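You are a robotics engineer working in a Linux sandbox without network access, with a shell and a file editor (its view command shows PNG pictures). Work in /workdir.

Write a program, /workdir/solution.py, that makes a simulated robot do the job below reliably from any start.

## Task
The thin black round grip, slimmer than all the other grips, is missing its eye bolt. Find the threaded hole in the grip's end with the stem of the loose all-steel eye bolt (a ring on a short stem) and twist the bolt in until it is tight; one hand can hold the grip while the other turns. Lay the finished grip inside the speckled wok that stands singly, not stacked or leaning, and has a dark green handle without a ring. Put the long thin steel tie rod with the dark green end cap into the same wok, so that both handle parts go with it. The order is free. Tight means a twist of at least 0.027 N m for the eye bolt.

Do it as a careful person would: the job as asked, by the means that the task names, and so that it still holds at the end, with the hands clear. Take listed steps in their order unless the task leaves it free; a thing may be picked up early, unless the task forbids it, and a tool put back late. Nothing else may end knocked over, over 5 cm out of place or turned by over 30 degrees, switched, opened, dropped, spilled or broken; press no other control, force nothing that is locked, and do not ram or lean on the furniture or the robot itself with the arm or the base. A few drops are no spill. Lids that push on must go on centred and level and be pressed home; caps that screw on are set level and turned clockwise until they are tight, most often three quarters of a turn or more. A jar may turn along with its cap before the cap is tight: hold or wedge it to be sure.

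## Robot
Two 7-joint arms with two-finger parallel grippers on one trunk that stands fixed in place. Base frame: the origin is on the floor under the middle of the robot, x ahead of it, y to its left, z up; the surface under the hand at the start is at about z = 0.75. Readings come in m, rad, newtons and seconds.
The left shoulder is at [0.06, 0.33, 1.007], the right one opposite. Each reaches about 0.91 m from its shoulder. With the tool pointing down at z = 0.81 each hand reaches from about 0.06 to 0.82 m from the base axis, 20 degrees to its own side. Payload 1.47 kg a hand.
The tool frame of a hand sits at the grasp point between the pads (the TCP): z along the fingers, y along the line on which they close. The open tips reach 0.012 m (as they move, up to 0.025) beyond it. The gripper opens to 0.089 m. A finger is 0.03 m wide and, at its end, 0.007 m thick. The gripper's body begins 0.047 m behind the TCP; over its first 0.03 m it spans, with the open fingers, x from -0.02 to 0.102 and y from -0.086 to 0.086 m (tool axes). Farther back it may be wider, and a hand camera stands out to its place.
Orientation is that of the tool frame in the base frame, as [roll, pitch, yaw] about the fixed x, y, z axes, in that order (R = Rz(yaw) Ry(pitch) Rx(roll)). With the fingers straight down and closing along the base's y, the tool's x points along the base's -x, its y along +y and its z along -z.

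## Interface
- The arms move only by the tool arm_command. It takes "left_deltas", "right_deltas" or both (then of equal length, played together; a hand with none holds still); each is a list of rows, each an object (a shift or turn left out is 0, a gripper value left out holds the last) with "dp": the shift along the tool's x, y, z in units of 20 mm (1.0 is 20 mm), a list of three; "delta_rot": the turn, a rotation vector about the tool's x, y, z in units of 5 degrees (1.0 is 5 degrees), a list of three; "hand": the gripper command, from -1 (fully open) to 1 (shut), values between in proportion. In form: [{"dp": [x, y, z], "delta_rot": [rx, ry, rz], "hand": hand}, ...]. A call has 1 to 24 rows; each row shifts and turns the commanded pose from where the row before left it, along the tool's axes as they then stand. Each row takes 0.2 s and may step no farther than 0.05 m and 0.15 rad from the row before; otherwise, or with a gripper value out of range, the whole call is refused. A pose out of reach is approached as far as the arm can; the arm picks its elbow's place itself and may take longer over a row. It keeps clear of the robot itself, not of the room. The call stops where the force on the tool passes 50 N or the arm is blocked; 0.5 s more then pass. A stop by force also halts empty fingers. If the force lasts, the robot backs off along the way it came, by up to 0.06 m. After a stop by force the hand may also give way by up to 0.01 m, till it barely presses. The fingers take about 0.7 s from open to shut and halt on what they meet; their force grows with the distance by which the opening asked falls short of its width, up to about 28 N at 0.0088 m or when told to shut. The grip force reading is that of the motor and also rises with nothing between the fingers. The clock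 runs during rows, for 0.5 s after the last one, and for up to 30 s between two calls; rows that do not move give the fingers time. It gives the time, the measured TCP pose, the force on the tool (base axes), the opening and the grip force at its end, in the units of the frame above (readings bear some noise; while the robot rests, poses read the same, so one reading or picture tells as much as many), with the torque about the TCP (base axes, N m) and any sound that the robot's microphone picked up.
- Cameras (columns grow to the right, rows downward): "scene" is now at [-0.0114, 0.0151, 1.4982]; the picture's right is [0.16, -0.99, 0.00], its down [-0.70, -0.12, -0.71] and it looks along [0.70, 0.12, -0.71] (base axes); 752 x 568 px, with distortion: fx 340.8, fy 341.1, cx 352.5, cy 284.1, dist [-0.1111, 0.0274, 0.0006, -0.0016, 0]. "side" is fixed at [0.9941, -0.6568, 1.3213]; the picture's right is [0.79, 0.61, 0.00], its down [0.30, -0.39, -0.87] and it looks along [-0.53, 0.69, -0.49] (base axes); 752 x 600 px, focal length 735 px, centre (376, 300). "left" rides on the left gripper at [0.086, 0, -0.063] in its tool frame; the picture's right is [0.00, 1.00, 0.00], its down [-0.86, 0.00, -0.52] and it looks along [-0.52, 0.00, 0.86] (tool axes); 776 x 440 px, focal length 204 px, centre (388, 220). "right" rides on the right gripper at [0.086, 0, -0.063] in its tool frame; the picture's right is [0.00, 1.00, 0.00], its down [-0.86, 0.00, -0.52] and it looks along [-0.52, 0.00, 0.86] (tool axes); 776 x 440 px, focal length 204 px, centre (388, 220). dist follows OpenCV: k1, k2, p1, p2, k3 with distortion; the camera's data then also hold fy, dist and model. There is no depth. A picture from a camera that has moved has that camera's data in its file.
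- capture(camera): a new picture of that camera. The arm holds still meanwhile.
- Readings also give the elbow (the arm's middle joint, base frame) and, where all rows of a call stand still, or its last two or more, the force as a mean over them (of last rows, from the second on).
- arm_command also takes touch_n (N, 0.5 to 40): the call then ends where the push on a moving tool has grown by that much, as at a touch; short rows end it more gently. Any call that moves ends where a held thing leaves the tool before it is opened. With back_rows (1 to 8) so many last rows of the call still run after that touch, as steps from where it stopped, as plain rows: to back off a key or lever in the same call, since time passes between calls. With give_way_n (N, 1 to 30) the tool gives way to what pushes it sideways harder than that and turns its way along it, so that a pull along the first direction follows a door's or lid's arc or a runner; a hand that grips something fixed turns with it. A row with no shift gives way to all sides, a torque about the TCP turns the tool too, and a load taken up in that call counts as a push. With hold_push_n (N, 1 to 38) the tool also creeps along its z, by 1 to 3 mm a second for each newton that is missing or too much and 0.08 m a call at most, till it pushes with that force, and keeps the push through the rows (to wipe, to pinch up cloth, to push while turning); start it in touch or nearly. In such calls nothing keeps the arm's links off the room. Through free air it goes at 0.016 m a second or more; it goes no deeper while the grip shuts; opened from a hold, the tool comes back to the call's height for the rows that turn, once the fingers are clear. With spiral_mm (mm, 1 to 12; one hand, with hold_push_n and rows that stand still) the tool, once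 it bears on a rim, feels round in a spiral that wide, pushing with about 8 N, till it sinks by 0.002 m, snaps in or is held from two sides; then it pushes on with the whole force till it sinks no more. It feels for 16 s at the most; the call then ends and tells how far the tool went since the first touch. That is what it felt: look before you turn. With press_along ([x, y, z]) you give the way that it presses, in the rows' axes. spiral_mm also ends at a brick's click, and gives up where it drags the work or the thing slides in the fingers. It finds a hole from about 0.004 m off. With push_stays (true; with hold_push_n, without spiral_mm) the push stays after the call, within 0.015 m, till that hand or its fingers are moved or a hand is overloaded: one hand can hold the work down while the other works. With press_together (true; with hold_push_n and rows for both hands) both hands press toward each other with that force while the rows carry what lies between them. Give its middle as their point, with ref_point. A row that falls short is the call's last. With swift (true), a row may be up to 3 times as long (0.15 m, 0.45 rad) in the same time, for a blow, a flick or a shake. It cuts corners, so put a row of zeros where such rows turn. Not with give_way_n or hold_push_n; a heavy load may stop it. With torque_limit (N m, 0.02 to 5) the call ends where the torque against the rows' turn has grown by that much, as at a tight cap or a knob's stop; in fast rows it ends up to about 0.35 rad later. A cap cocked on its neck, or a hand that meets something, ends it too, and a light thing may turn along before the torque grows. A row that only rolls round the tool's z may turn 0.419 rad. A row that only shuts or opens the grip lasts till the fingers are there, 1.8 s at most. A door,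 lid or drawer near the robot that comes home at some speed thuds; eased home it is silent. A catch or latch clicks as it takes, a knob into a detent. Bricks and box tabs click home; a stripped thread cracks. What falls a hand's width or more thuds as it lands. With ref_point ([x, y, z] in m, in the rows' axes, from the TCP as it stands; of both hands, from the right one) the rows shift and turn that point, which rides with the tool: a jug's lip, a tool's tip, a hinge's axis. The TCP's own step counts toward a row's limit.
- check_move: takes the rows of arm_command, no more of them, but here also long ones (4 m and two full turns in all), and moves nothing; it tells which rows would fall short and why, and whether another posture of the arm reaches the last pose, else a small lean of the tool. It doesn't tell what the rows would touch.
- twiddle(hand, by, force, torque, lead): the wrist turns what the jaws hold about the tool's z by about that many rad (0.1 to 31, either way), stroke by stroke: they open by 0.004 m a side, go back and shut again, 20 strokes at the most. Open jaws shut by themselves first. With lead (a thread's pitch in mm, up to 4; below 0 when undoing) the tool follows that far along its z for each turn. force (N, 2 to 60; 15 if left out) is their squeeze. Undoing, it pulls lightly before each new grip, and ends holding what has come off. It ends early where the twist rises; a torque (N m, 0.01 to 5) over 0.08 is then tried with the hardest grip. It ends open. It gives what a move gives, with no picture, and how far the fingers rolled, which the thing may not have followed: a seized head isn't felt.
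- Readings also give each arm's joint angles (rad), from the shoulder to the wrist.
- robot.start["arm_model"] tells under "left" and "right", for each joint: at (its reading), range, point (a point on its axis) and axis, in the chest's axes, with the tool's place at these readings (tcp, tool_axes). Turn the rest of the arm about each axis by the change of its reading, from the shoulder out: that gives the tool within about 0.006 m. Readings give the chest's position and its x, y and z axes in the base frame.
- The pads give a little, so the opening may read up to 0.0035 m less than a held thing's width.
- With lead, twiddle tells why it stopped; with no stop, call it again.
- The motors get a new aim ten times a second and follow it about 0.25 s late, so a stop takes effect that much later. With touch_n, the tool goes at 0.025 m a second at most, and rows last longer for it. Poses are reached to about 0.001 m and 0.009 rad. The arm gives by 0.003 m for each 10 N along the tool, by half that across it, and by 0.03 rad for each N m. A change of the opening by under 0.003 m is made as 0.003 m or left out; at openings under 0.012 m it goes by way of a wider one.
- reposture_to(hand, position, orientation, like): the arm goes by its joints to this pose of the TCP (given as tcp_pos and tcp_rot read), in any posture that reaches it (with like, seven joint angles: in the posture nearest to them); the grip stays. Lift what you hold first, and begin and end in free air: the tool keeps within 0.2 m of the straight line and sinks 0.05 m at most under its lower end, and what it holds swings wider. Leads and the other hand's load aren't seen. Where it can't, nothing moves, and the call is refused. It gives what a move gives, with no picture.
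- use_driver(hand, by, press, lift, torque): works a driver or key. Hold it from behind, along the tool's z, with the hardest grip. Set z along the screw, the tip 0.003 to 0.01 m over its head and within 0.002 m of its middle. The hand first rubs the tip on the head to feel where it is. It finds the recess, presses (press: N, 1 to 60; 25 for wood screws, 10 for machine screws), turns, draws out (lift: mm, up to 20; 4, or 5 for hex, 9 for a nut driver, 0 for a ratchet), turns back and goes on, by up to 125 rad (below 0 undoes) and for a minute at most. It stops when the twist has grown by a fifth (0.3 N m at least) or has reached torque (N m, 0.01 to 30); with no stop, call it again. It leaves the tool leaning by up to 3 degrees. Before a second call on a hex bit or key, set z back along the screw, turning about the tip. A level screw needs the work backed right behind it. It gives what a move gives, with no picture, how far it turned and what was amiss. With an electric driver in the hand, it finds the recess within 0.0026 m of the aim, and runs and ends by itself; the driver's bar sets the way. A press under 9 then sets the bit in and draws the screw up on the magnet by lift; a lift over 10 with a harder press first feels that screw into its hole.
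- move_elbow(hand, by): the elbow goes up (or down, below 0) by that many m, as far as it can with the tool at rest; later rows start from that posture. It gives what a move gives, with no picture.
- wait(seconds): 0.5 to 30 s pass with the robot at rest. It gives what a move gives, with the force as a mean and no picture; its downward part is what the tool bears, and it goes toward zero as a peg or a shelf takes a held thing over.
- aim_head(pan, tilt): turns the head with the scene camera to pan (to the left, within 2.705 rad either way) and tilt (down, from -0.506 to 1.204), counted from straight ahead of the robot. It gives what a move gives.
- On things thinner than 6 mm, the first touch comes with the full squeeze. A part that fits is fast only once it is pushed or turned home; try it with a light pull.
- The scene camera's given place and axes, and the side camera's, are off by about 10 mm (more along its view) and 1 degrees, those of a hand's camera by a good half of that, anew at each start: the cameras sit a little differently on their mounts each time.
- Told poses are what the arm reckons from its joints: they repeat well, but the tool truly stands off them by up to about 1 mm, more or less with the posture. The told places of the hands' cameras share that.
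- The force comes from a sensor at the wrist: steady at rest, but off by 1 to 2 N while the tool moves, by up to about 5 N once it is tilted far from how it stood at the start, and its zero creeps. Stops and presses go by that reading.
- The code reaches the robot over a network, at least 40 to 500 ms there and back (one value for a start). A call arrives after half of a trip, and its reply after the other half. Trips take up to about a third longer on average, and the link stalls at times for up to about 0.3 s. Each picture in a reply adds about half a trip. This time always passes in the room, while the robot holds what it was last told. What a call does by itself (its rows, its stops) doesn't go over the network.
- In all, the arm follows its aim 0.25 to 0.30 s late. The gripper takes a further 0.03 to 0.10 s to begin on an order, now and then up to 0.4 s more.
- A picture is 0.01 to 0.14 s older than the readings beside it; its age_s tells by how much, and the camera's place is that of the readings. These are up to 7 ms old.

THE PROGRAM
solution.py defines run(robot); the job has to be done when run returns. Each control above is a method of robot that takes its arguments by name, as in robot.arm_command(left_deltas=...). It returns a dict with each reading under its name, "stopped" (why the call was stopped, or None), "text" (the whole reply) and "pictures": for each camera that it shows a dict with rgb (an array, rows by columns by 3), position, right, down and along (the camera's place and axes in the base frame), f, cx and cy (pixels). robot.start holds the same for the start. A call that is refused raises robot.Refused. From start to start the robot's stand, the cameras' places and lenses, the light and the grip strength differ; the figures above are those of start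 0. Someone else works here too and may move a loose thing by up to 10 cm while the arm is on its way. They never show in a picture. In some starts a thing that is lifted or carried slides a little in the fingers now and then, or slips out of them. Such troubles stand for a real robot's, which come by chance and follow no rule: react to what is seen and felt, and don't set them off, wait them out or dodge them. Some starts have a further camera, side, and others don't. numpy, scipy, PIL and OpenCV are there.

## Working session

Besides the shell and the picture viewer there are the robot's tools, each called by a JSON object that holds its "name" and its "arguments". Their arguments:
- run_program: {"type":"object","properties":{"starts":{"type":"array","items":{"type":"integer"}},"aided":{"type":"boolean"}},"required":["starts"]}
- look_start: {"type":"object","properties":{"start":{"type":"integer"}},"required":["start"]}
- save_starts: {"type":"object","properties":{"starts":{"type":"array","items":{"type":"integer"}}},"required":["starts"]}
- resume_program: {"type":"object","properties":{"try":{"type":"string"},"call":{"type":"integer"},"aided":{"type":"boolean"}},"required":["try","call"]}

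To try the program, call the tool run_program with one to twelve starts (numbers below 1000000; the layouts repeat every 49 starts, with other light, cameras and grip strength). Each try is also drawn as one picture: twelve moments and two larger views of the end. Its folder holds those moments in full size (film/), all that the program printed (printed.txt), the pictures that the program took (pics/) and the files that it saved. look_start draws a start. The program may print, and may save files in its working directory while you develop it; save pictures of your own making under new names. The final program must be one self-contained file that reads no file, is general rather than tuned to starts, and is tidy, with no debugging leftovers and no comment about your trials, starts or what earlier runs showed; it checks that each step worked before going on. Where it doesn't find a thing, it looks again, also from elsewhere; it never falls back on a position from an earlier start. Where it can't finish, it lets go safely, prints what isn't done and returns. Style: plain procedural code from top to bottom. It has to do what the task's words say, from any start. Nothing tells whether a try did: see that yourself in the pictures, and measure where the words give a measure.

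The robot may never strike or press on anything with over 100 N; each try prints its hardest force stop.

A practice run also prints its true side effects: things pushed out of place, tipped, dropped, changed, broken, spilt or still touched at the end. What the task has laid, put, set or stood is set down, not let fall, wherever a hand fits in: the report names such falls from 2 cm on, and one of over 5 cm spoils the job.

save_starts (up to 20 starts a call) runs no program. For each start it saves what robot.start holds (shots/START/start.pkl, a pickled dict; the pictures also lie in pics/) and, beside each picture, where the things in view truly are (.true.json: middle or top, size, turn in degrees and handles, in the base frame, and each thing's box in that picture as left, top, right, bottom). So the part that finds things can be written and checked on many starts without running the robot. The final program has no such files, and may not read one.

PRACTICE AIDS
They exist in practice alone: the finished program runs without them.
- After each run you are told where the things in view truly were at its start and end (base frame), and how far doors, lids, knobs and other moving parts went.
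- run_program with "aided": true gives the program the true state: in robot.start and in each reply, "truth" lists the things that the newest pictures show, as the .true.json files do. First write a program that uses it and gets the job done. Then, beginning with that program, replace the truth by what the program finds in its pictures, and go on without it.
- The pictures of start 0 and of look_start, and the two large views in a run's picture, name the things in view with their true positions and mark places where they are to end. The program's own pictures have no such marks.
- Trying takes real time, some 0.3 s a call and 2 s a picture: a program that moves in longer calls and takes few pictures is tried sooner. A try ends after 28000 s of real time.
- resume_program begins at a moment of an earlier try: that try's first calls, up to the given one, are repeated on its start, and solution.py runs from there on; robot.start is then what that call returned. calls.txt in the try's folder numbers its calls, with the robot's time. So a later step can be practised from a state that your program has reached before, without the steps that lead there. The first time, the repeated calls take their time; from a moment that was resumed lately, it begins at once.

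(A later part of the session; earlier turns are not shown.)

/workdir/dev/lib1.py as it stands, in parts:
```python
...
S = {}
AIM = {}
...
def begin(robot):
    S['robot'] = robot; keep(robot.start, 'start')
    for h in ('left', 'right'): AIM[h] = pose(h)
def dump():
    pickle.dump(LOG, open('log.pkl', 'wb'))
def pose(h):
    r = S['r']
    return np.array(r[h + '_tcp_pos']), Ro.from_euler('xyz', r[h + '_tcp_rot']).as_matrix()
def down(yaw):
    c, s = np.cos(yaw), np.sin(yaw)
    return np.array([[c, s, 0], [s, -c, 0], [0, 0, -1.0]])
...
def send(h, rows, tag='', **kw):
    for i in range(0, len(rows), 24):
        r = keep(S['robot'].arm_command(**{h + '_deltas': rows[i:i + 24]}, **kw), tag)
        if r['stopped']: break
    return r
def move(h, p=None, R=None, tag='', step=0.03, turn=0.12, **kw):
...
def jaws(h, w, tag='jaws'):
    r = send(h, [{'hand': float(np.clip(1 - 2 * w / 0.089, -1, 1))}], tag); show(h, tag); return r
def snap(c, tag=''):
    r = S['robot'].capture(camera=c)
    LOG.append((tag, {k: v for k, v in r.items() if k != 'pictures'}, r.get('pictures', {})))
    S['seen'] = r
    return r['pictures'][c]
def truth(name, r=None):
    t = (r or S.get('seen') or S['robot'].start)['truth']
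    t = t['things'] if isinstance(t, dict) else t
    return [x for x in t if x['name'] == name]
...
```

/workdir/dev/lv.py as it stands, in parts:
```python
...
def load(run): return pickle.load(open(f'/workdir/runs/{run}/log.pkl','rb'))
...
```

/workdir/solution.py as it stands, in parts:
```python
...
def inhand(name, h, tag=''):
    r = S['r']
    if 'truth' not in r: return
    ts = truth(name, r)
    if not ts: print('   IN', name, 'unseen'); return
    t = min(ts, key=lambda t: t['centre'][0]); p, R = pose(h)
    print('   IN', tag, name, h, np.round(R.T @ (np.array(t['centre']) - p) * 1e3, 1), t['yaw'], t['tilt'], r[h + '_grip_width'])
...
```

View /workdir/view/a.png

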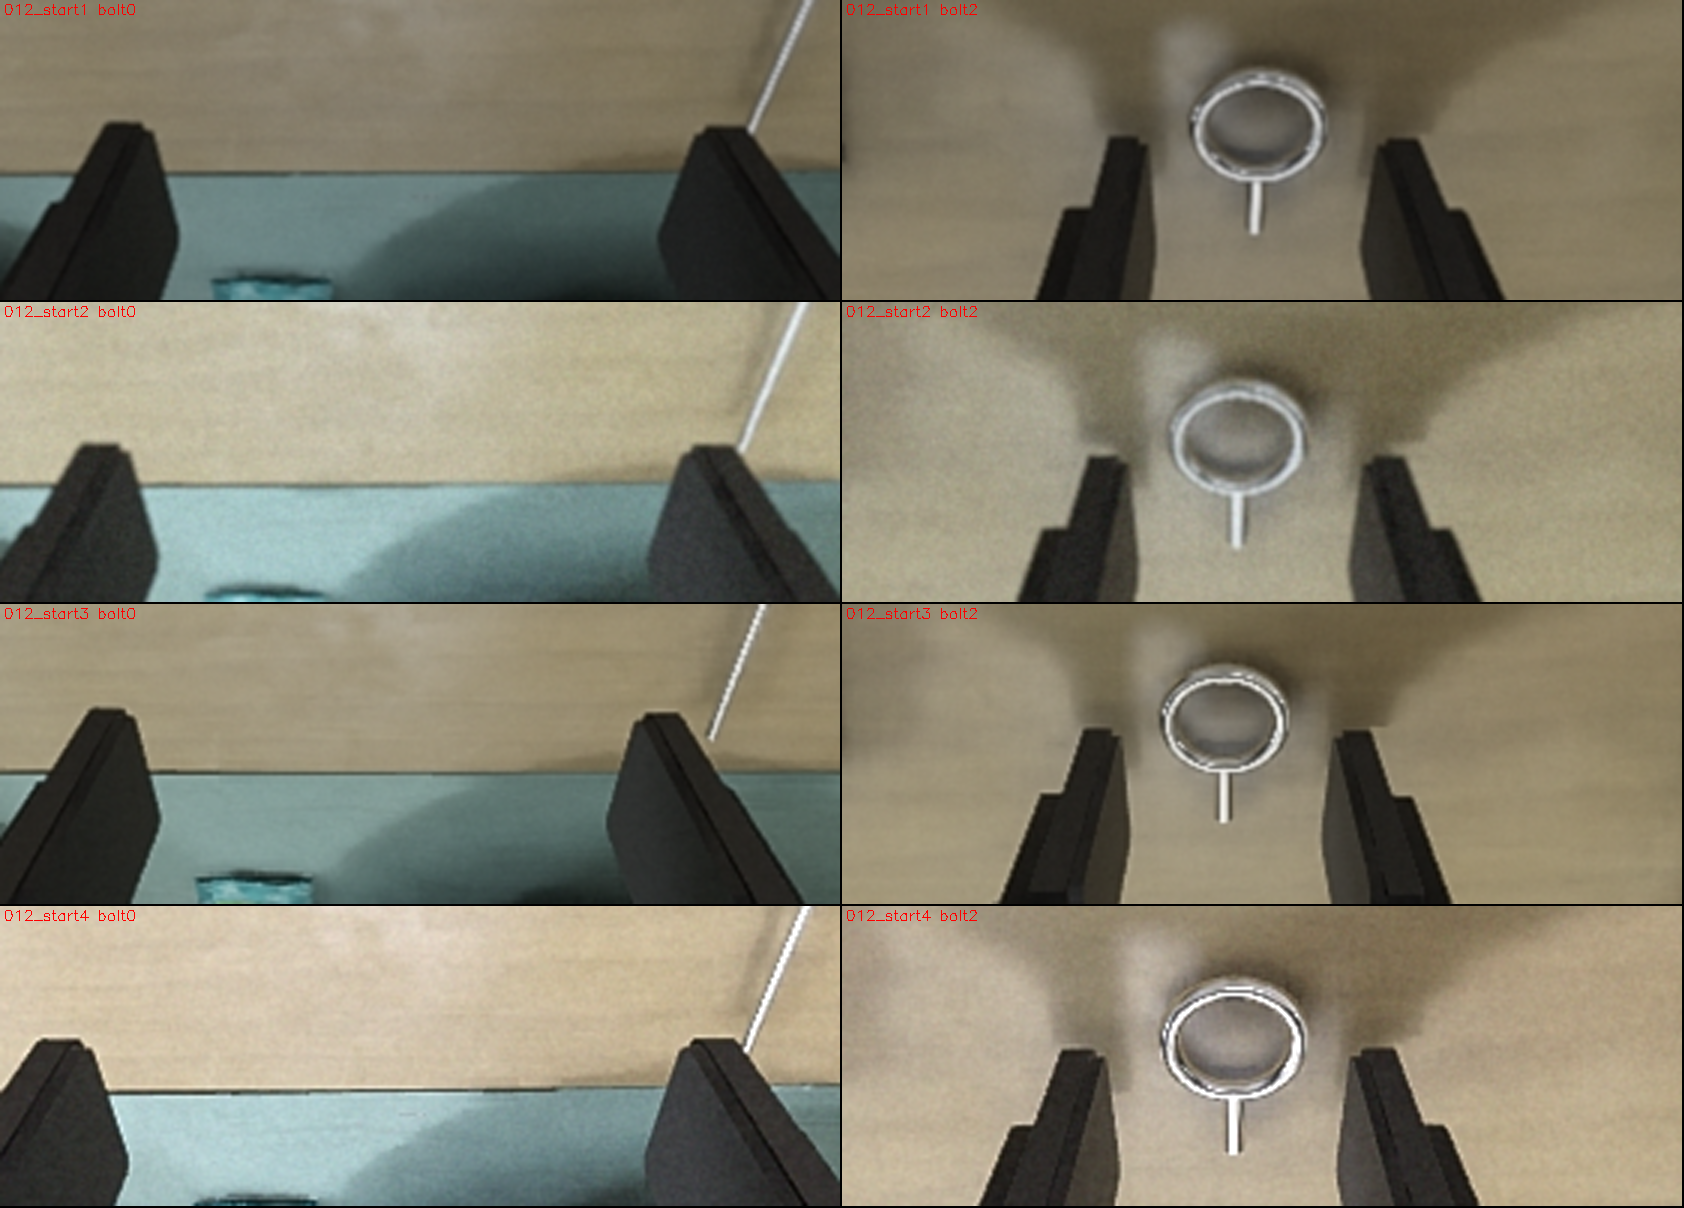

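```bash
cd /workdir && cat > dev/e11.py <<'E'
def show(h, tag=''):
    r = S['r']; p, R = pose(h)
    extra = [l for l in r['text'].split('\n') if 'heard' in l or 'reach' in l]
    if r.get('stopped') or extra: print(tag, h, r['time'], r[h + '_tcp_pos'], 'w', r[h + '_grip_width'], str(r.get('stopped'))[:40], [e[:50] for e in extra])
def yaw_move(h, p, yaw, tag=''):
    p0, R0 = AIM[h]; y0 = np.arctan2(R0[1, 0], R0[0, 0]); s = 1 if h == 'left' else -1
    az = lambda p: np.arctan2(p[1] - s * 0.33, p[0] - 0.06)
    q = S['r'][h + '_joint angles'][6] - s * (az(p) - az(p0))
    d = (yaw - y0 + np.pi) % (2 * np.pi) - np.pi
    d = min((d - 2 * np.pi, d, d + 2 * np.pi), key=lambda d: abs(q + s * d))
    n = int(np.ceil(abs(d) / 2.5)) or 1
    for k in range(1, n + 1):
        move(h, p0 + (np.array(p) - p0) * k / n, down(y0 + d * k / n), tag, step=0.04, turn=0.145)
def ry(a): return Ro.from_rotvec([0, a, 0]).as_matrix()
def lay(name, w, off, dy, dia):
    a = np.radians(276); x = np.array([np.cos(a), np.sin(a), 0]); n = np.array([-np.sin(a), np.cos(a), 0])
    p = w + n * off + x * dy
    yaw_move('left', [w[0] - 0.25, w[1], 0.885], a)
    d = p[:2] - [0.06, 0.33]; th = np.clip((np.linalg.norm(d) - 0.695) / 0.24, 0, 0.5)
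    R = Ro.from_rotvec(x * th).as_matrix() @ down(a)
    if R[0, 2] < 0: R = Ro.from_rotvec(-x * th).as_matrix() @ down(a)
    move('left', [p[0], p[1], 0.885], R, 'over'); snap('left', 'over')
    move('left', [p[0], p[1], 0.83], R, 'in'); snap('left', 'in')
    move('left', [p[0], p[1], 0.77], R, 'touch', step=0.003, touch_n=1.5); snap('left', 'laid')
    t0 = truth(name)[0]
    jaws('left', dia + 0.008); send('left', [{}] * 2); 
    move('left', [p[0], p[1], 0.90], R, 'up', step=0.02); snap('left', 'up')
    t = truth(name)[0]
    print(name, 'th', round(th, 2), 'before', np.round(np.array(t0['centre']) - w, 3), t0['yaw'], 'after', np.round(np.array(t['centre']) - w, 3), t['yaw'], t['tilt'])
    yaw_move('left', [0.42, 0.0, 0.93], np.pi)
def run(robot):
    begin(robot)
    try:
        D = down(np.pi)
        w = np.array(truth('speckled wok')[0]['centre']); w[2] = 0.753
        yaw_move('right', [0.38, -0.45, 1.0], np.radians(-10)); snap('right', 'park')
        yaw_move('left', [0.40, 0.0, 1.05], np.pi); snap('left', 'survey')
        move('left', [0.56, 0.10, 1.10], ry(-0.26) @ D, 'wok', step=0.04); snap('left', 'wok')
        move('left', [0.36, 0.0, 0.90], D, 'low', step=0.04); snap('left', 'low')
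        for k in range(3):
            g = truth('thin round grip')[0]
            c = np.array(g['centre']); a = np.radians(g['yaw'] + 90); u = np.array([np.cos(a), np.sin(a), 0])
            if u[0] < 0: u = -u; a += np.pi
            p = c - u * [-0.03, 0.030, 0.030][k]
            if k == 1: jaws('left', 0.05)
            yaw_move('left', [p[0], p[1], [0.88, 0.81, 0.777][k]], a + np.pi); snap('left', 'grip%d' % (k + 1))
        jaws('left', 0.0)
        move('left', AIM['left'][0] + [0, 0, 0.06], None, 'lift', step=0.01); inhand('thin round grip', 'left')
        lay('thin round grip', w, -0.034, 0.03, 0.022)
        jaws('left', 0.06)
        for k in range(3):
            g = truth('handle tie rod')[0]; c = np.array(truth('tie rod end cap')[0]['centre'])
            u = np.array(g['centre']) - c; u[2] = 0; u /= np.linalg.norm(u); a = np.arctan2(u[1], u[0])
            p = c + u * [0.06, 0.0, 0.0][k]
            yaw_move('left', [p[0], p[1], [0.88, 0.81, 0.778][k]], a + np.pi); snap('left', 'rod%d' % (k + 1))
        jaws('left', 0.0)
        move('left', AIM['left'][0] + [0, 0, 0.06], None, 'lift', step=0.01); inhand('handle tie rod', 'left')
        lay('handle tie rod', w, -0.068, 0.027, 0.028)
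        move('left', [0.56, 0.10, 1.10], ry(-0.26) @ D, 'wok', step=0.04); snap('left', 'end')
    finally:
        dump()
E
cat dev/lib1.py dev/e11.py > solution.py
```

```text
(no output)
```

{"name": "run_program", "arguments": {"starts": [5,6,7,8,9,10], "aided": true}}

```text
start 5: the program crashed; ended at 28 s after 18 calls; force stops 0; side effects: grip is still touched; picture: runs/013_start5/film.png
truly, at the start (base frame, m): thin round grip middle [0.356, -0.105, 0.761], turned -90.0 degrees; wok top [0.737, 0.098, 0.753], turned -75.0 degrees; handle tie rod middle [0.442, 0.113, 0.764], turned -90.0 degrees; speckled wok middle [0.737, 0.098, 0.794], turned -75.0 degrees; eye bolt middle [0.419, -0.01, 0.752], turned -90.0 degrees; tie rod end cap middle [0.415, 0.113, 0.764], slid to 0.0002 (shut 0.0, open 0.08); eye bolt middle [0.638, -0.238, 0.796], turned -90.0 degrees; eye bolt middle [0.651, -0.189, 0.77], turned -90.0 degrees
truly, at the end (base frame, m): thin round grip middle [0.402, -0.078, 0.82], turned -82.0 degrees; wok top [0.737, 0.098, 0.753], turned -75.0 degrees; handle tie rod middle [0.442, 0.113, 0.764], turned -90.0 degrees; speckled wok middle [0.737, 0.098, 0.794], turned -75.0 degrees; eye bolt middle [0.419, -0.01, 0.752], turned -90.0 degrees; tie rod end cap middle [0.415, 0.113, 0.764], slid to 0.0002 (shut 0.0, open 0.08); eye bolt middle [0.638, -0.238, 0.796], turned -90.0 degrees; patterned rag middle [0.681, -0.072, 0.752], its own corners [[0.613, -0.086, 0.755], [0.62, -0.05, 0.753], [0.744, -0.059, 0.753], [0.738, -0.095, 0.755]], 41% lying open; eye bolt middle [0.657, -0.255, 0.77], turned -90.0 degrees; bare wok middle [0.72, -0.474, 0.849], turned 108.0 degrees; eyeless round grip middle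 [0.72, -0.222, 0.77], turned -90.0 degrees; bare wok middle [0.72, -0.474, 0.842], turned 90.0 degrees; bare wok middle [0.72, -0.474, 0.834], turned 126.0 degrees; thick round grip middle [0.737, -0.189, 0.77], turned -90.0 degrees; thick round grip middle [0.723, -0.238, 0.796], turned -90.0 degrees; bare wok middle [0.72, -0.474, 0.827], turned 108.0 degrees
truly, parts that move: tie rod end cap slides from 0 (shut) to 80 (open) mm: 0.2 at the start, 0.2 to 0.2 on the way, 0.2 at the end
Traceback (most recent call last):
  File "solution.py", line 118, in run
    move('left', AIM['left'][0] + [0, 0, 0.06], None, 'lift', step=0.01); inhand('thin round grip', 'left')
                                                                          ^^^^^^
NameError: name 'inhand' is not defined

start 6: the program crashed; ended at 24 s after 18 calls; force stops 0; side effects: grip is still touched; picture: runs/013_start6/film.png
truly, at the start (base frame, m): thin round grip middle [0.356, -0.155, 0.761], turned -90.0 degrees; wok top [0.737, 0.048, 0.753], turned -74.0 degrees; handle tie rod middle [0.442, 0.063, 0.764], turned -90.0 degrees; speckled wok middle [0.737, 0.048, 0.794], turned -74.0 degrees; tie rod end cap middle [0.415, 0.063, 0.764], slid to 0.0002 (shut 0.0, open 0.08); eye bolt middle [0.419, -0.06, 0.752], turned -90.0 degrees
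truly, at the end (base frame, m): thin round grip middle [0.356, -0.156, 0.821], turned -90.0 degrees; wok top [0.737, 0.048, 0.753], turned -74.0 degrees; handle tie rod middle [0.442, 0.063, 0.764], turned -90.0 degrees; speckled wok middle [0.737, 0.048, 0.794], turned -74.0 degrees; eye bolt middle [0.419, -0.06, 0.752], turned -90.0 degrees; tie rod end cap middle [0.415, 0.063, 0.764], slid to 0.0002 (shut 0.0, open 0.08); eye bolt middle [0.638, -0.288, 0.796], turned -90.0 degrees; eye bolt middle [0.651, -0.239, 0.77], turned -90.0 degrees; eye bolt middle [0.639, -0.338, 0.77], turned -90.0 degrees; patterned rag middle [0.681, -0.122, 0.752], its own corners [[0.613, -0.136, 0.755], [0.62, -0.1, 0.753], [0.744, -0.109, 0.753], [0.738, -0.145, 0.755]], 41% lying open; eye bolt middle [0.657, -0.305, 0.77], turned -90.0 degrees; bare wok middle [0.72, -0.524, 0.849], turned 108.0 degrees; bare wok middle [0.72, -0.524, 0.842], turned 90.0 degrees; bare wok middle [0.72, -0.524, 0.834], turned 126.0 degrees; bare wok middle [0.72, -0.524, 0.827], turned 108.0 degrees; bare wok middle [0.72, -0.524, 0.82], turned 90.0 degrees
truly, parts that move: tie rod end cap slides from 0 (shut) to 80 (open) mm: 0.2 at the start, 0.2 to 0.2 on the way, 0.2 at the end
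Traceback (most recent call last):
  File "solution.py", line 118, in run
    move('left', AIM['left'][0] + [0, 0, 0.06], None, 'lift', step=0.01); inhand('thin round grip', 'left')
                                                                          ^^^^^^
NameError: name 'inhand' is not defined

start 7: the program crashed; ended at 23 s after 18 calls; force stops 0; side effects: grip is still touched; picture: runs/013_start7/film.png
truly, at the start (base frame, m): thin round grip middle [0.306, -0.155, 0.761], turned -90.0 degrees; wok top [0.687, 0.048, 0.753], turned -74.0 degrees; handle tie rod middle [0.392, 0.063, 0.764], turned -90.0 degrees; speckled wok middle [0.687, 0.048, 0.794], turned -74.0 degrees; eye bolt middle [0.369, -0.06, 0.752], turned -90.0 degrees; tie rod end cap middle [0.365, 0.063, 0.764], slid to 0.0002 (shut 0.0, open 0.08); eye bolt middle [0.588, -0.288, 0.796], turned -90.0 degrees; eye bolt middle [0.601, -0.239, 0.77], turned -90.0 degrees; wok handle middle [0.622, 0.28, 0.811], turned -74.0 degrees
truly, at the end (base frame, m): thin round grip middle [0.306, -0.155, 0.821], turned -90.0 degrees; wok top [0.687, 0.048, 0.753], turned -74.0 degrees; handle tie rod middle [0.392, 0.063, 0.764], turned -90.0 degrees; speckled wok middle [0.687, 0.048, 0.794], turned -74.0 degrees; eye bolt middle [0.369, -0.06, 0.752], turned -90.0 degrees; tie rod end cap middle [0.365, 0.063, 0.764], slid to 0.0002 (shut 0.0, open 0.08); eye bolt middle [0.589, -0.338, 0.77], turned -90.0 degrees; eye bolt middle [0.588, -0.288, 0.796], turned -90.0 degrees; bare wok middle [0.67, -0.524, 0.849], turned 108.0 degrees; eye bolt middle [0.601, -0.239, 0.77], turned -90.0 degrees; bare wok middle [0.67, -0.524, 0.842], turned 90.0 degrees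; bare wok middle [0.67, -0.524, 0.834], turned 126.0 degrees; bare wok middle [0.67, -0.524, 0.827], turned 108.0 degrees; bare wok middle [0.67, -0.524, 0.82], turned 90.0 degrees; eye bolt middle [0.607, -0.305, 0.77], turned -90.0 degrees; bare wok middle [0.67, -0.524, 0.813], turned 126.0 degrees
truly, parts that move: tie rod end cap slides from 0 (shut) to 80 (open) mm: 0.2 at the start, 0.2 to 0.2 on the way, 0.2 at the end
Traceback (most recent call last):
  File "solution.py", line 118, in run
    move('left', AIM['left'][0] + [0, 0, 0.06], None, 'lift', step=0.01); inhand('thin round grip', 'left')
                                                                          ^^^^^^
NameError: name 'inhand' is not defined

start 8: the program crashed; ended at 28 s after 18 calls; force stops 0; side effects: grip is still touched; picture: runs/013_start8/film.png
truly, at the start (base frame, m): thin round grip middle [0.356, -0.055, 0.761], turned -90.0 degrees; wok top [0.737, 0.148, 0.753], turned -75.0 degrees; handle tie rod middle [0.442, 0.163, 0.764], turned -90.0 degrees; speckled wok middle [0.737, 0.148, 0.794], turned -75.0 degrees; tie rod end cap middle [0.415, 0.163, 0.764], slid to 0.0002 (shut 0.0, open 0.08); eye bolt middle [0.419, 0.04, 0.752], turned -90.0 degrees; eye bolt middle [0.638, -0.188, 0.796], turned -90.0 degrees; eye bolt middle [0.651, -0.139, 0.77], turned -90.0 degrees; eye bolt middle [0.639, -0.238, 0.77], turned -90.0 degrees; eye bolt middle [0.657, -0.205, 0.77], turned -90.0 degrees
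truly, at the end (base frame, m): thin round grip middle [0.356, -0.056, 0.821], turned -90.0 degrees; handle tie rod middle [0.442, 0.163, 0.764], turned -90.0 degrees; speckled wok middle [0.737, 0.148, 0.794], turned -75.0 degrees; eye bolt middle [0.419, 0.04, 0.752], turned -90.0 degrees; tie rod end cap middle [0.415, 0.163, 0.764], slid to 0.0002 (shut 0.0, open 0.08); eye bolt middle [0.639, -0.238, 0.77], turned -90.0 degrees; patterned rag middle [0.681, -0.022, 0.752], its own corners [[0.613, -0.036, 0.755], [0.62, 0.0, 0.753], [0.744, -0.009, 0.753], [0.738, -0.045, 0.755]], 41% lying open; eye bolt middle [0.657, -0.205, 0.77], turned -90.0 degrees; bare wok middle [0.72, -0.424, 0.849], turned 108.0 degrees; bare wok middle [0.72, -0.424, 0.842], turned 90.0 degrees; bare wok middle [0.72, -0.424, 0.834], turned 126.0 degrees; bare wok middle [0.72, -0.424, 0.827], turned 108.0 degrees; bare wok middle [0.72, -0.424, 0.82], turned 90.0 degrees; bare wok middle [0.72, -0.424, 0.813], turned 126.0 degrees; bare wok middle [0.72, -0.424, 0.806], turned 108.0 degrees; bare wok middle [0.72, -0.424, 0.798], turned 90.0 degrees
truly, parts that move: tie rod end cap slides from 0 (shut) to 80 (open) mm: 0.2 at the start, 0.2 to 0.2 on the way, 0.2 at the end
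Traceback (most recent call last):
  File "solution.py", line 118, in run
    move('left', AIM['left'][0] + [0, 0, 0.06], None, 'lift', step=0.01); inhand('thin round grip', 'left')
                                                                          ^^^^^^
NameError: name 'inhand' is not defined

start 9: the program crashed; ended at 26 s after 18 calls; force stops 0; side effects: grip is still touched; picture: runs/013_start9/film.png
truly, at the start (base frame, m): thin round grip middle [0.406, -0.105, 0.761], turned -90.0 degrees; wok top [0.787, 0.098, 0.753], turned -75.0 degrees; handle tie rod middle [0.492, 0.113, 0.764], turned -90.0 degrees; speckled wok middle [0.787, 0.098, 0.794], turned -75.0 degrees; eye bolt middle [0.469, -0.01, 0.752], turned -90.0 degrees; tie rod end cap middle [0.465, 0.113, 0.764], slid to 0.0002 (shut 0.0, open 0.08)
truly, at the end (base frame, m): thin round grip middle [0.406, -0.104, 0.821], turned -90.0 degrees; handle tie rod middle [0.492, 0.113, 0.764], turned -90.0 degrees; speckled wok middle [0.787, 0.098, 0.794], turned -75.0 degrees; eye bolt middle [0.469, -0.01, 0.752], turned -90.0 degrees; tie rod end cap middle [0.465, 0.113, 0.764], slid to 0.0002 (shut 0.0, open 0.08); eye bolt middle [0.688, -0.238, 0.796], turned -90.0 degrees; eye bolt middle [0.701, -0.189, 0.77], turned -90.0 degrees; patterned rag middle [0.731, -0.072, 0.752], its own corners [[0.663, -0.086, 0.755], [0.67, -0.05, 0.753], [0.794, -0.059, 0.753], [0.788, -0.095, 0.755]], 41% lying open; eye bolt middle [0.707, -0.255, 0.77], turned -90.0 degrees; eyeless round grip middle [0.77, -0.222, 0.77], turned -90.0 degrees; thick round grip middle [0.773, -0.238, 0.796], turned -90.0 degrees; thick round grip middle [0.787, -0.189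, 0.77], turned -90.0 degrees; bare wok middle [0.77, -0.474, 0.849], turned 108.0 degrees; bare wok middle [0.77, -0.474, 0.842], turned 90.0 degrees; steel tray middle [0.775, -0.238, 0.772], turned -90.0 degrees; bare wok middle [0.77, -0.474, 0.834], turned 126.0 degrees
truly, parts that move: tie rod end cap slides from 0 (shut) to 80 (open) mm: 0.2 at the start, 0.2 to 0.2 on the way, 0.2 at the end
Traceback (most recent call last):
  File "solution.py", line 118, in run
    move('left', AIM['left'][0] + [0, 0, 0.06], None, 'lift', step=0.01); inhand('thin round grip', 'left')
                                                                          ^^^^^^
NameError: name 'inhand' is not defined

start 10: the program crashed; ended at 21 s after 18 calls; force stops 0; side effects: grip is still touched; picture: runs/013_start10/film.png
truly, at the start (base frame, m): thin round grip middle [0.306, -0.105, 0.761], turned -90.0 degrees; wok top [0.687, 0.098, 0.753], turned -75.0 degrees; handle tie rod middle [0.392, 0.113, 0.764], turned -90.0 degrees; speckled wok middle [0.687, 0.098, 0.794], turned -75.0 degrees; tie rod end cap middle [0.365, 0.113, 0.764], slid to 0.0002 (shut 0.0, open 0.08); eye bolt middle [0.369, -0.01, 0.752], turned -90.0 degrees; wok handle middle [0.623, 0.33, 0.811], turned -74.0 degrees; nut middle [0.661, 0.255, 0.815], turned 16.0 degrees; eye bolt middle [0.588, -0.238, 0.796], turned -90.0 degrees; eye bolt middle [0.601, -0.189, 0.77], turned -90.0 degrees; eye bolt middle [0.607, -0.255, 0.77], turned -90.0 degrees; screwdriver middle [0.692, 0.127, 0.773], turned 6.0 degrees; eye bolt middle [0.589, -0.288, 0.77], turned -90.0 degrees; patterned rag middle [0.631, -0.072, 0.752], its own corners [[0.563, -0.086, 0.755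], [0.57, -0.05, 0.753], [0.694, -0.059, 0.753], [0.688, -0.095, 0.755]], 41% lying open; thick round grip middle [0.673, -0.238, 0.796], turned -90.0 degrees; wok handle middle [0.697, -0.18, 0.793], turned -175.0 degrees
truly, at the end (base frame, m): thin round grip middle [0.306, -0.105, 0.822], turned -90.0 degrees; wok top [0.687, 0.098, 0.753], turned -75.0 degrees; handle tie rod middle [0.392, 0.113, 0.764], turned -90.0 degrees; speckled wok middle [0.687, 0.098, 0.794], turned -75.0 degrees; eye bolt middle [0.369, -0.01, 0.752], turned -90.0 degrees; tie rod end cap middle [0.365, 0.113, 0.764], slid to 0.0002 (shut 0.0, open 0.08); bare wok middle [0.67, -0.474, 0.849], turned 108.0 degrees; bare wok middle [0.67, -0.474, 0.842], turned 90.0 degrees; bare wok middle [0.67, -0.474, 0.834], turned 126.0 degrees; eye bolt middle [0.588, -0.238, 0.796], turned -90.0 degrees; eye bolt middle [0.601, -0.189, 0.77], turned -90.0 degrees; bare wok middle [0.67, -0.474, 0.827], turned 108.0 degrees; bare wok middle [0.67, -0.474, 0.82], turned 90.0 degrees; eye bolt middle [0.589, -0.288, 0.77], turned -90.0 degrees; bare wok middle [0.67, -0.474, 0.813], turned 126.0 degrees; bare wok middle [0.67, -0.474, 0.806], turned 108.0 degrees
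truly, parts that move: tie rod end cap slides from 0 (shut) to 80 (open) mm: 0.2 at the start, 0.2 to 0.2 on the way, 0.2 at the end
Traceback (most recent call last):
  File "solution.py", line 118, in run
    move('left', AIM['left'][0] + [0, 0, 0.06], None, 'lift', step=0.01); inhand('thin round grip', 'left')
                                                                          ^^^^^^
NameError: name 'inhand' is not defined
```

```bash
cd /workdir && cat > dev/chk.py <<'E'
import sys,symtable,builtins
src=open(sys.argv[1]).read();t=symtable.symtable(src,'s','exec')
top={s.get_name() for s in t.get_symbols() if s.is_assigned() or s.is_imported() or s.is_namespace()}
used=set()
def walk(t):
    for s in t.get_symbols():
        if s.is_global() and s.is_referenced():
            used.add(s.get_name())
            if s.get_name() not in top and not hasattr(builtins,s.get_name()):print('UNDEFINED',s.get_name(),'in',t.get_name())
        elif t.get_type()=='function' and s.is_local() and not s.is_referenced() and not s.get_name().startswith(('_','.')) and not any(s.get_name() in c.get_identifiers() for c in t.get_children()) and len(sys.argv)>2:print('unused local',s.get_name(),'in',t.get_name())
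    for c in t.get_children():walk(c)
walk(t)
if len(sys.argv)>2:print('unused',sorted(top-used-{'run'}))
print('checked')
E
sed -i "s/; inhand([^)]*)//" dev/e11.py; cat dev/lib1.py dev/e11.py > solution.py; python3 dev/chk.py solution.py
```

```text
checked
```

{"name": "run_program", "arguments": {"starts": [5,7,9], "aided": true}}

```text
start 5: the program crashed; ended at 52 s after 31 calls; force stops 0; side effects: none; picture: runs/014_start5/film.png
truly, at the start (base frame, m): thin round grip middle [0.356, -0.105, 0.761], turned -90.0 degrees; wok top [0.737, 0.098, 0.753], turned -75.0 degrees; handle tie rod middle [0.442, 0.113, 0.764], turned -90.0 degrees; speckled wok middle [0.737, 0.098, 0.794], turned -75.0 degrees; eye bolt middle [0.419, -0.01, 0.752], turned -90.0 degrees; tie rod end cap middle [0.415, 0.113, 0.764], slid to 0.0002 (shut 0.0, open 0.08); eye bolt middle [0.638, -0.238, 0.796], turned -90.0 degrees; eye bolt middle [0.651, -0.189, 0.77], turned -90.0 degrees
truly, at the end (base frame, m): thin round grip middle [0.704, 0.095, 0.766], turned 6.0 degrees; wok top [0.737, 0.098, 0.753], turned -75.0 degrees; handle tie rod middle [0.442, 0.113, 0.764], turned -90.0 degrees; speckled wok middle [0.737, 0.098, 0.794], turned -75.0 degrees; eye bolt middle [0.419, -0.01, 0.752], turned -90.0 degrees; tie rod end cap middle [0.415, 0.113, 0.764], slid to 0.0002 (shut 0.0, open 0.08); patterned rag middle [0.681, -0.072, 0.752], its own corners [[0.613, -0.086, 0.755], [0.62, -0.05, 0.753], [0.744, -0.059, 0.753], [0.738, -0.095, 0.755]], 41% lying open; eye bolt middle [0.651, -0.189, 0.77], turned -90.0 degrees; eye bolt middle [0.638, -0.238, 0.796], turned -90.0 degrees; screw middle [0.68, 0.239, 0.818], turned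 15.0 degrees; screwdriver middle [0.742, 0.127, 0.773], turned 6.0 degrees; bare wok middle [0.72, -0.474, 0.849], turned 108.0 degrees; bare wok middle [0.72, -0.474, 0.842], turned 90.0 degrees; bare wok middle [0.72, -0.474, 0.834], turned 126.0 degrees; eye bolt middle [0.657, -0.255, 0.77], turned -90.0 degrees; bare wok middle [0.72, -0.474, 0.827], turned 108.0 degrees
truly, parts that move: tie rod end cap slides from 0 (shut) to 80 (open) mm: 0.2 at the start, 0.2 to 0.2 on the way, 0.2 at the end
touch left 40.6 [0.7066, 0.0658, 0.7832] w 0.022 stopped in row 18 (left hand): the force []
thin round grip th 0.02 before [-0.033 -0.003  0.014] 6.0 after [-0.033 -0.003  0.013] 6.0 89
Traceback (most recent call last):
  File "solution.py", line 122, in run
    g = truth('handle tie rod')[0]; c = np.array(truth('tie rod end cap')[0]['centre'])
                                                 ~~~~~~~~~~~~~~~~~~~~~~~~^^^
IndexError: list index out of range

start 7: the program crashed; ended at 48 s after 32 calls; force stops 0; side effects: none; picture: runs/014_start7/film.png
truly, at the start (base frame, m): thin round grip middle [0.306, -0.155, 0.761], turned -90.0 degrees; wok top [0.687, 0.048, 0.753], turned -74.0 degrees; handle tie rod middle [0.392, 0.063, 0.764], turned -90.0 degrees; speckled wok middle [0.687, 0.048, 0.794], turned -74.0 degrees; eye bolt middle [0.369, -0.06, 0.752], turned -90.0 degrees; tie rod end cap middle [0.365, 0.063, 0.764], slid to 0.0002 (shut 0.0, open 0.08); eye bolt middle [0.588, -0.288, 0.796], turned -90.0 degrees; eye bolt middle [0.601, -0.239, 0.77], turned -90.0 degrees; wok handle middle [0.622, 0.28, 0.811], turned -74.0 degrees
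truly, at the end (base frame, m): thin round grip middle [0.653, 0.044, 0.766], turned 170.0 degrees; wok top [0.687, 0.048, 0.753], turned -74.0 degrees; handle tie rod middle [0.392, 0.063, 0.764], turned -90.0 degrees; speckled wok middle [0.687, 0.048, 0.794], turned -74.0 degrees; tie rod end cap middle [0.365, 0.063, 0.764], slid to 0.0002 (shut 0.0, open 0.08); eye bolt middle [0.369, -0.06, 0.752], turned -90.0 degrees; patterned rag middle [0.631, -0.122, 0.752], its own corners [[0.563, -0.136, 0.755], [0.57, -0.1, 0.753], [0.694, -0.109, 0.753], [0.688, -0.145, 0.755]], 41% lying open; screw middle [0.63, 0.189, 0.818], turned 15.0 degrees; screw middle [0.648, 0.188, 0.807], turned 16.0 degrees; screwdriver middle [0.692, 0.078, 0.773], turned 6.0 degrees; eye bolt middle [0.589, -0.338, 0.77], turned -90.0 degrees; eye bolt middle [0.588, -0.288, 0.796], turned -90.0 degrees; screw middle [0.663, 0.199, 0.818], turned 15.0 degrees; eye bolt middle [0.601, -0.239, 0.77], turned -90.0 degrees; bare wok middle [0.67, -0.524, 0.849], turned 108.0 degrees; bare wok middle [0.67, -0.524, 0.842], turned 90.0 degrees
truly, parts that move: tie rod end cap slides from 0 (shut) to 80 (open) mm: 0.2 at the start, 0.2 to 0.2 on the way, 0.2 at the end
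touch left 37.5 [0.6566, 0.0143, 0.7829] w 0.022 stopped in row 18 (left hand): the force []
thin round grip th 0.0 before [-0.034 -0.004  0.015] -173.0 after [-0.034 -0.004  0.013] 170.0 88
Traceback (most recent call last):
  File "solution.py", line 122, in run
    g = truth('handle tie rod')[0]; c = np.array(truth('tie rod end cap')[0]['centre'])
                                                 ~~~~~~~~~~~~~~~~~~~~~~~~^^^
IndexError: list index out of range

start 9: the program crashed; ended at 49 s after 31 calls; force stops 0; side effects: none; picture: runs/014_start9/film.png
truly, at the start (base frame, m): thin round grip middle [0.406, -0.105, 0.761], turned -90.0 degrees; wok top [0.787, 0.098, 0.753], turned -75.0 degrees; handle tie rod middle [0.492, 0.113, 0.764], turned -90.0 degrees; speckled wok middle [0.787, 0.098, 0.794], turned -75.0 degrees; eye bolt middle [0.469, -0.01, 0.752], turned -90.0 degrees; tie rod end cap middle [0.465, 0.113, 0.764], slid to 0.0002 (shut 0.0, open 0.08)
truly, at the end (base frame, m): thin round grip middle [0.76, 0.096, 0.765], turned 6.0 degrees; wok top [0.787, 0.098, 0.753], turned -75.0 degrees; handle tie rod middle [0.492, 0.113, 0.764], turned -90.0 degrees; speckled wok middle [0.787, 0.098, 0.794], turned -75.0 degrees; eye bolt middle [0.469, -0.01, 0.752], turned -90.0 degrees; tie rod end cap middle [0.465, 0.113, 0.764], slid to 0.0002 (shut 0.0, open 0.08); patterned rag middle [0.731, -0.072, 0.752], its own corners [[0.663, -0.086, 0.755], [0.67, -0.05, 0.753], [0.794, -0.059, 0.753], [0.788, -0.095, 0.755]], 41% lying open; eye bolt middle [0.701, -0.189, 0.77], turned -90.0 degrees; eye bolt middle [0.688, -0.238, 0.796], turned -90.0 degrees; screw middle [0.73, 0.239, 0.818], turned 15.0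 degrees; eye bolt middle [0.707, -0.255, 0.77], turned -90.0 degrees; eye bolt middle [0.689, -0.288, 0.77], turned -90.0 degrees; screwdriver middle [0.792, 0.127, 0.773], turned 6.0 degrees; bare wok middle [0.77, -0.474, 0.849], turned 108.0 degrees; screw middle [0.748, 0.238, 0.807], turned 15.0 degrees; bare wok middle [0.77, -0.474, 0.842], turned 90.0 degrees
truly, parts that move: tie rod end cap slides from 0 (shut) to 80 (open) mm: 0.2 at the start, 0.2 to 0.2 on the way, 0.2 at the end
touch left 38.6 [0.7572, 0.065, 0.7818] w 0.0221 stopped in row 18 (left hand): the force []
thin round grip th 0.21 before [-0.029 -0.003  0.013] 6.0 after [-0.027 -0.002  0.012] 6.0 89
Traceback (most recent call last):
  File "solution.py", line 122, in run
    g = truth('handle tie rod')[0]; c = np.array(truth('tie rod end cap')[0]['centre'])
                                                 ~~~~~~~~~~~~~~~~~~~~~~~~^^^
IndexError: list index out of range
```

```bash
cd /workdir && python3 dev/lv.py 3 0.75 '014*' wok over up
```

```text
(no output)
```

View /workdir/view/a.png

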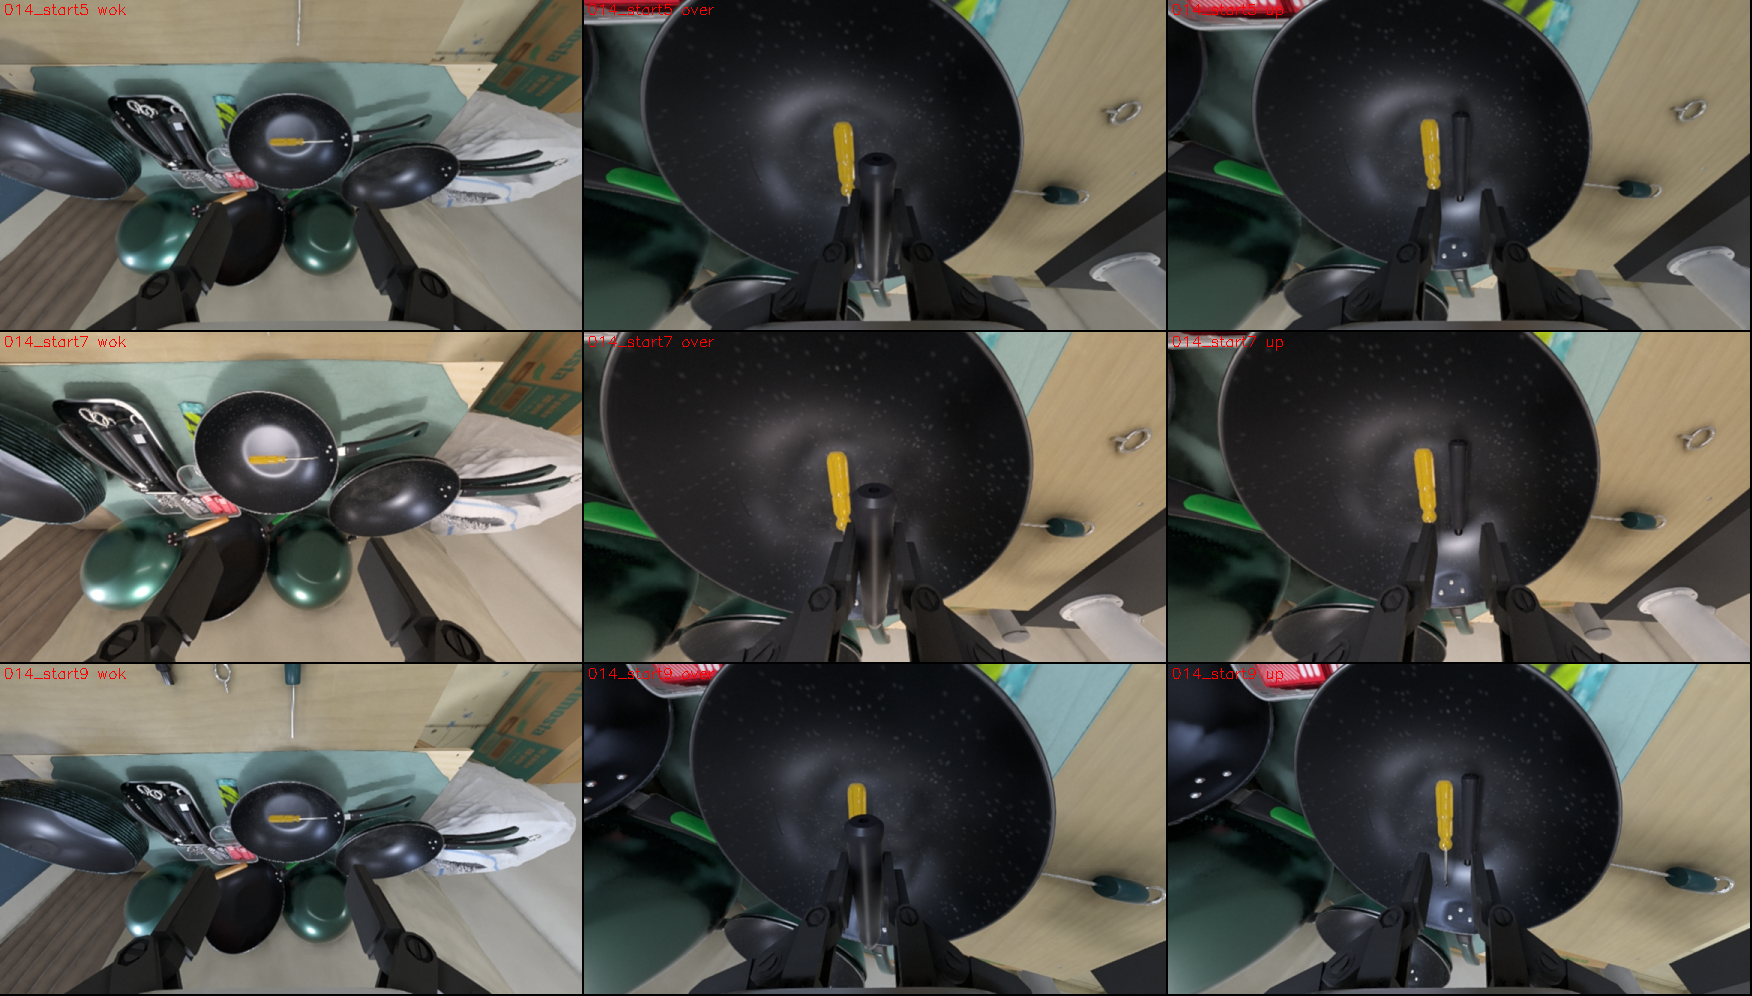

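```bash
cd /workdir && python3 - <<'E'
import sys;sys.path.insert(0,'dev')
from lv import *
for run in ('013_start5','014_start5'):
  L=load(run)
  for t,r,p in L[:22]:
    tr=r.get('truth');tr=tr['things'] if isinstance(tr,dict) else tr
    g=[(x['centre'],x['yaw']) for x in tr if x['name']=='thin round grip']
    print(t,r.get('time'),r.get('left_tcp_pos'),g)
E
python3 dev/lv.py 3 0.75 '013_start5,013_start6,013_start8,013_start10' low grip1 grip2
```

```text
start 0.0 [0.3614, 0.1515, 1.148] [([0.356, -0.105, 0.761], -90.0)]
 3.2 [0.3613, 0.1515, 1.148] [([0.356, -0.105, 0.761], -90.0)]
 6.5 [0.3614, 0.1515, 1.148] [([0.356, -0.105, 0.761], -90.0)]
park None None [([0.356, -0.105, 0.761], -90.0)]
 9.2 [0.3995, 0.0003, 1.0497] [([0.356, -0.105, 0.761], -90.0)]
survey None None [([0.356, -0.105, 0.761], -90.0)]
wok 11.7 [0.5602, 0.1002, 1.0998] [([0.356, -0.105, 0.761], -90.0)]
wok None None [([0.356, -0.105, 0.761], -90.0)]
low 14.7 [0.3591, 0.0006, 0.9006] [([0.356, -0.105, 0.761], -90.0)]
low None None [([0.356, -0.105, 0.761], -90.0)]
 17.6 [0.3862, -0.1041, 0.8801] [([0.356, -0.105, 0.761], -90.0)]
grip1 None None [([0.356, -0.105, 0.761], -90.0)]
jaws 20.5 [0.3862, -0.1042, 0.8801] [([0.356, -0.105, 0.761], -90.0)]
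 22.0 [0.3259, -0.1042, 0.8105] [([0.402, -0.078, 0.761], -82.0)]
grip2 None None [([0.402, -0.078, 0.761], -82.0)]
 24.0 [0.3722, -0.0818, 0.7775] [([0.402, -0.078, 0.761], -82.0)]
grip3 None None [([0.402, -0.078, 0.761], -82.0)]
jaws 26.1 [0.3721, -0.0814, 0.7777] [([0.402, -0.078, 0.761], -82.0)]
lift 28.2 [0.3729, -0.0817, 0.8372] [([0.402, -0.078, 0.821], -82.0)]
start 0.0 [0.3614, 0.1515, 1.148] [([0.356, -0.105, 0.761], -90.0)]
 3.2 [0.3613, 0.1515, 1.148] [([0.356, -0.105, 0.761], -90.0)]
 6.5 [0.3614, 0.1515, 1.148] [([0.356, -0.105, 0.761], -90.0)]
park None None [([0.356, -0.105, 0.761], -90.0)]
 9.2 [0.3995, 0.0003, 1.0497] [([0.356, -0.105, 0.761], -90.0)]
survey None None [([0.356, -0.105, 0.761], -90.0)]
wok 11.7 [0.56, 0.1005, 1.1007] [([0.356, -0.105, 0.761], -90.0)]
wok None None [([0.356, -0.105, 0.761], -90.0)]
low 14.7 [0.3604, 0.0001, 0.9003] [([0.356, -0.105, 0.761], -90.0)]
low None None [([0.356, -0.105, 0.761], -90.0)]
 17.6 [0.3869, -0.104, 0.8815] [([0.356, -0.105, 0.761], -90.0)]
grip1 None None [([0.356, -0.105, 0.761], -90.0)]
jaws 20.5 [0.3855, -0.1049, 0.8802] [([0.356, -0.105, 0.761], -90.0)]
 22.0 [0.3257, -0.1052, 0.8104] [([0.356, -0.105, 0.761], -90.0)]
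grip2 None None [([0.356, -0.105, 0.761], -90.0)]
 23.8 [0.3263, -0.1047, 0.7767] [([0.356, -0.105, 0.761], -90.0)]
grip3 None None [([0.356, -0.105, 0.761], -90.0)]
jaws 25.9 [0.3262, -0.1047, 0.7768] [([0.356, -0.105, 0.761], -90.0)]
lift 28.0 [0.3261, -0.1048, 0.8371] [([0.356, -0.105, 0.821], -90.0)]
 31.3 [0.487, 0.0984, 0.8856] [([0.484, 0.128, 0.87], 6.0)]
over 33.8 [0.7062, 0.0655, 0.8859] [([0.703, 0.095, 0.87], 6.0)]
over None None [([0.703, 0.095, 0.869], 6.0)]
```

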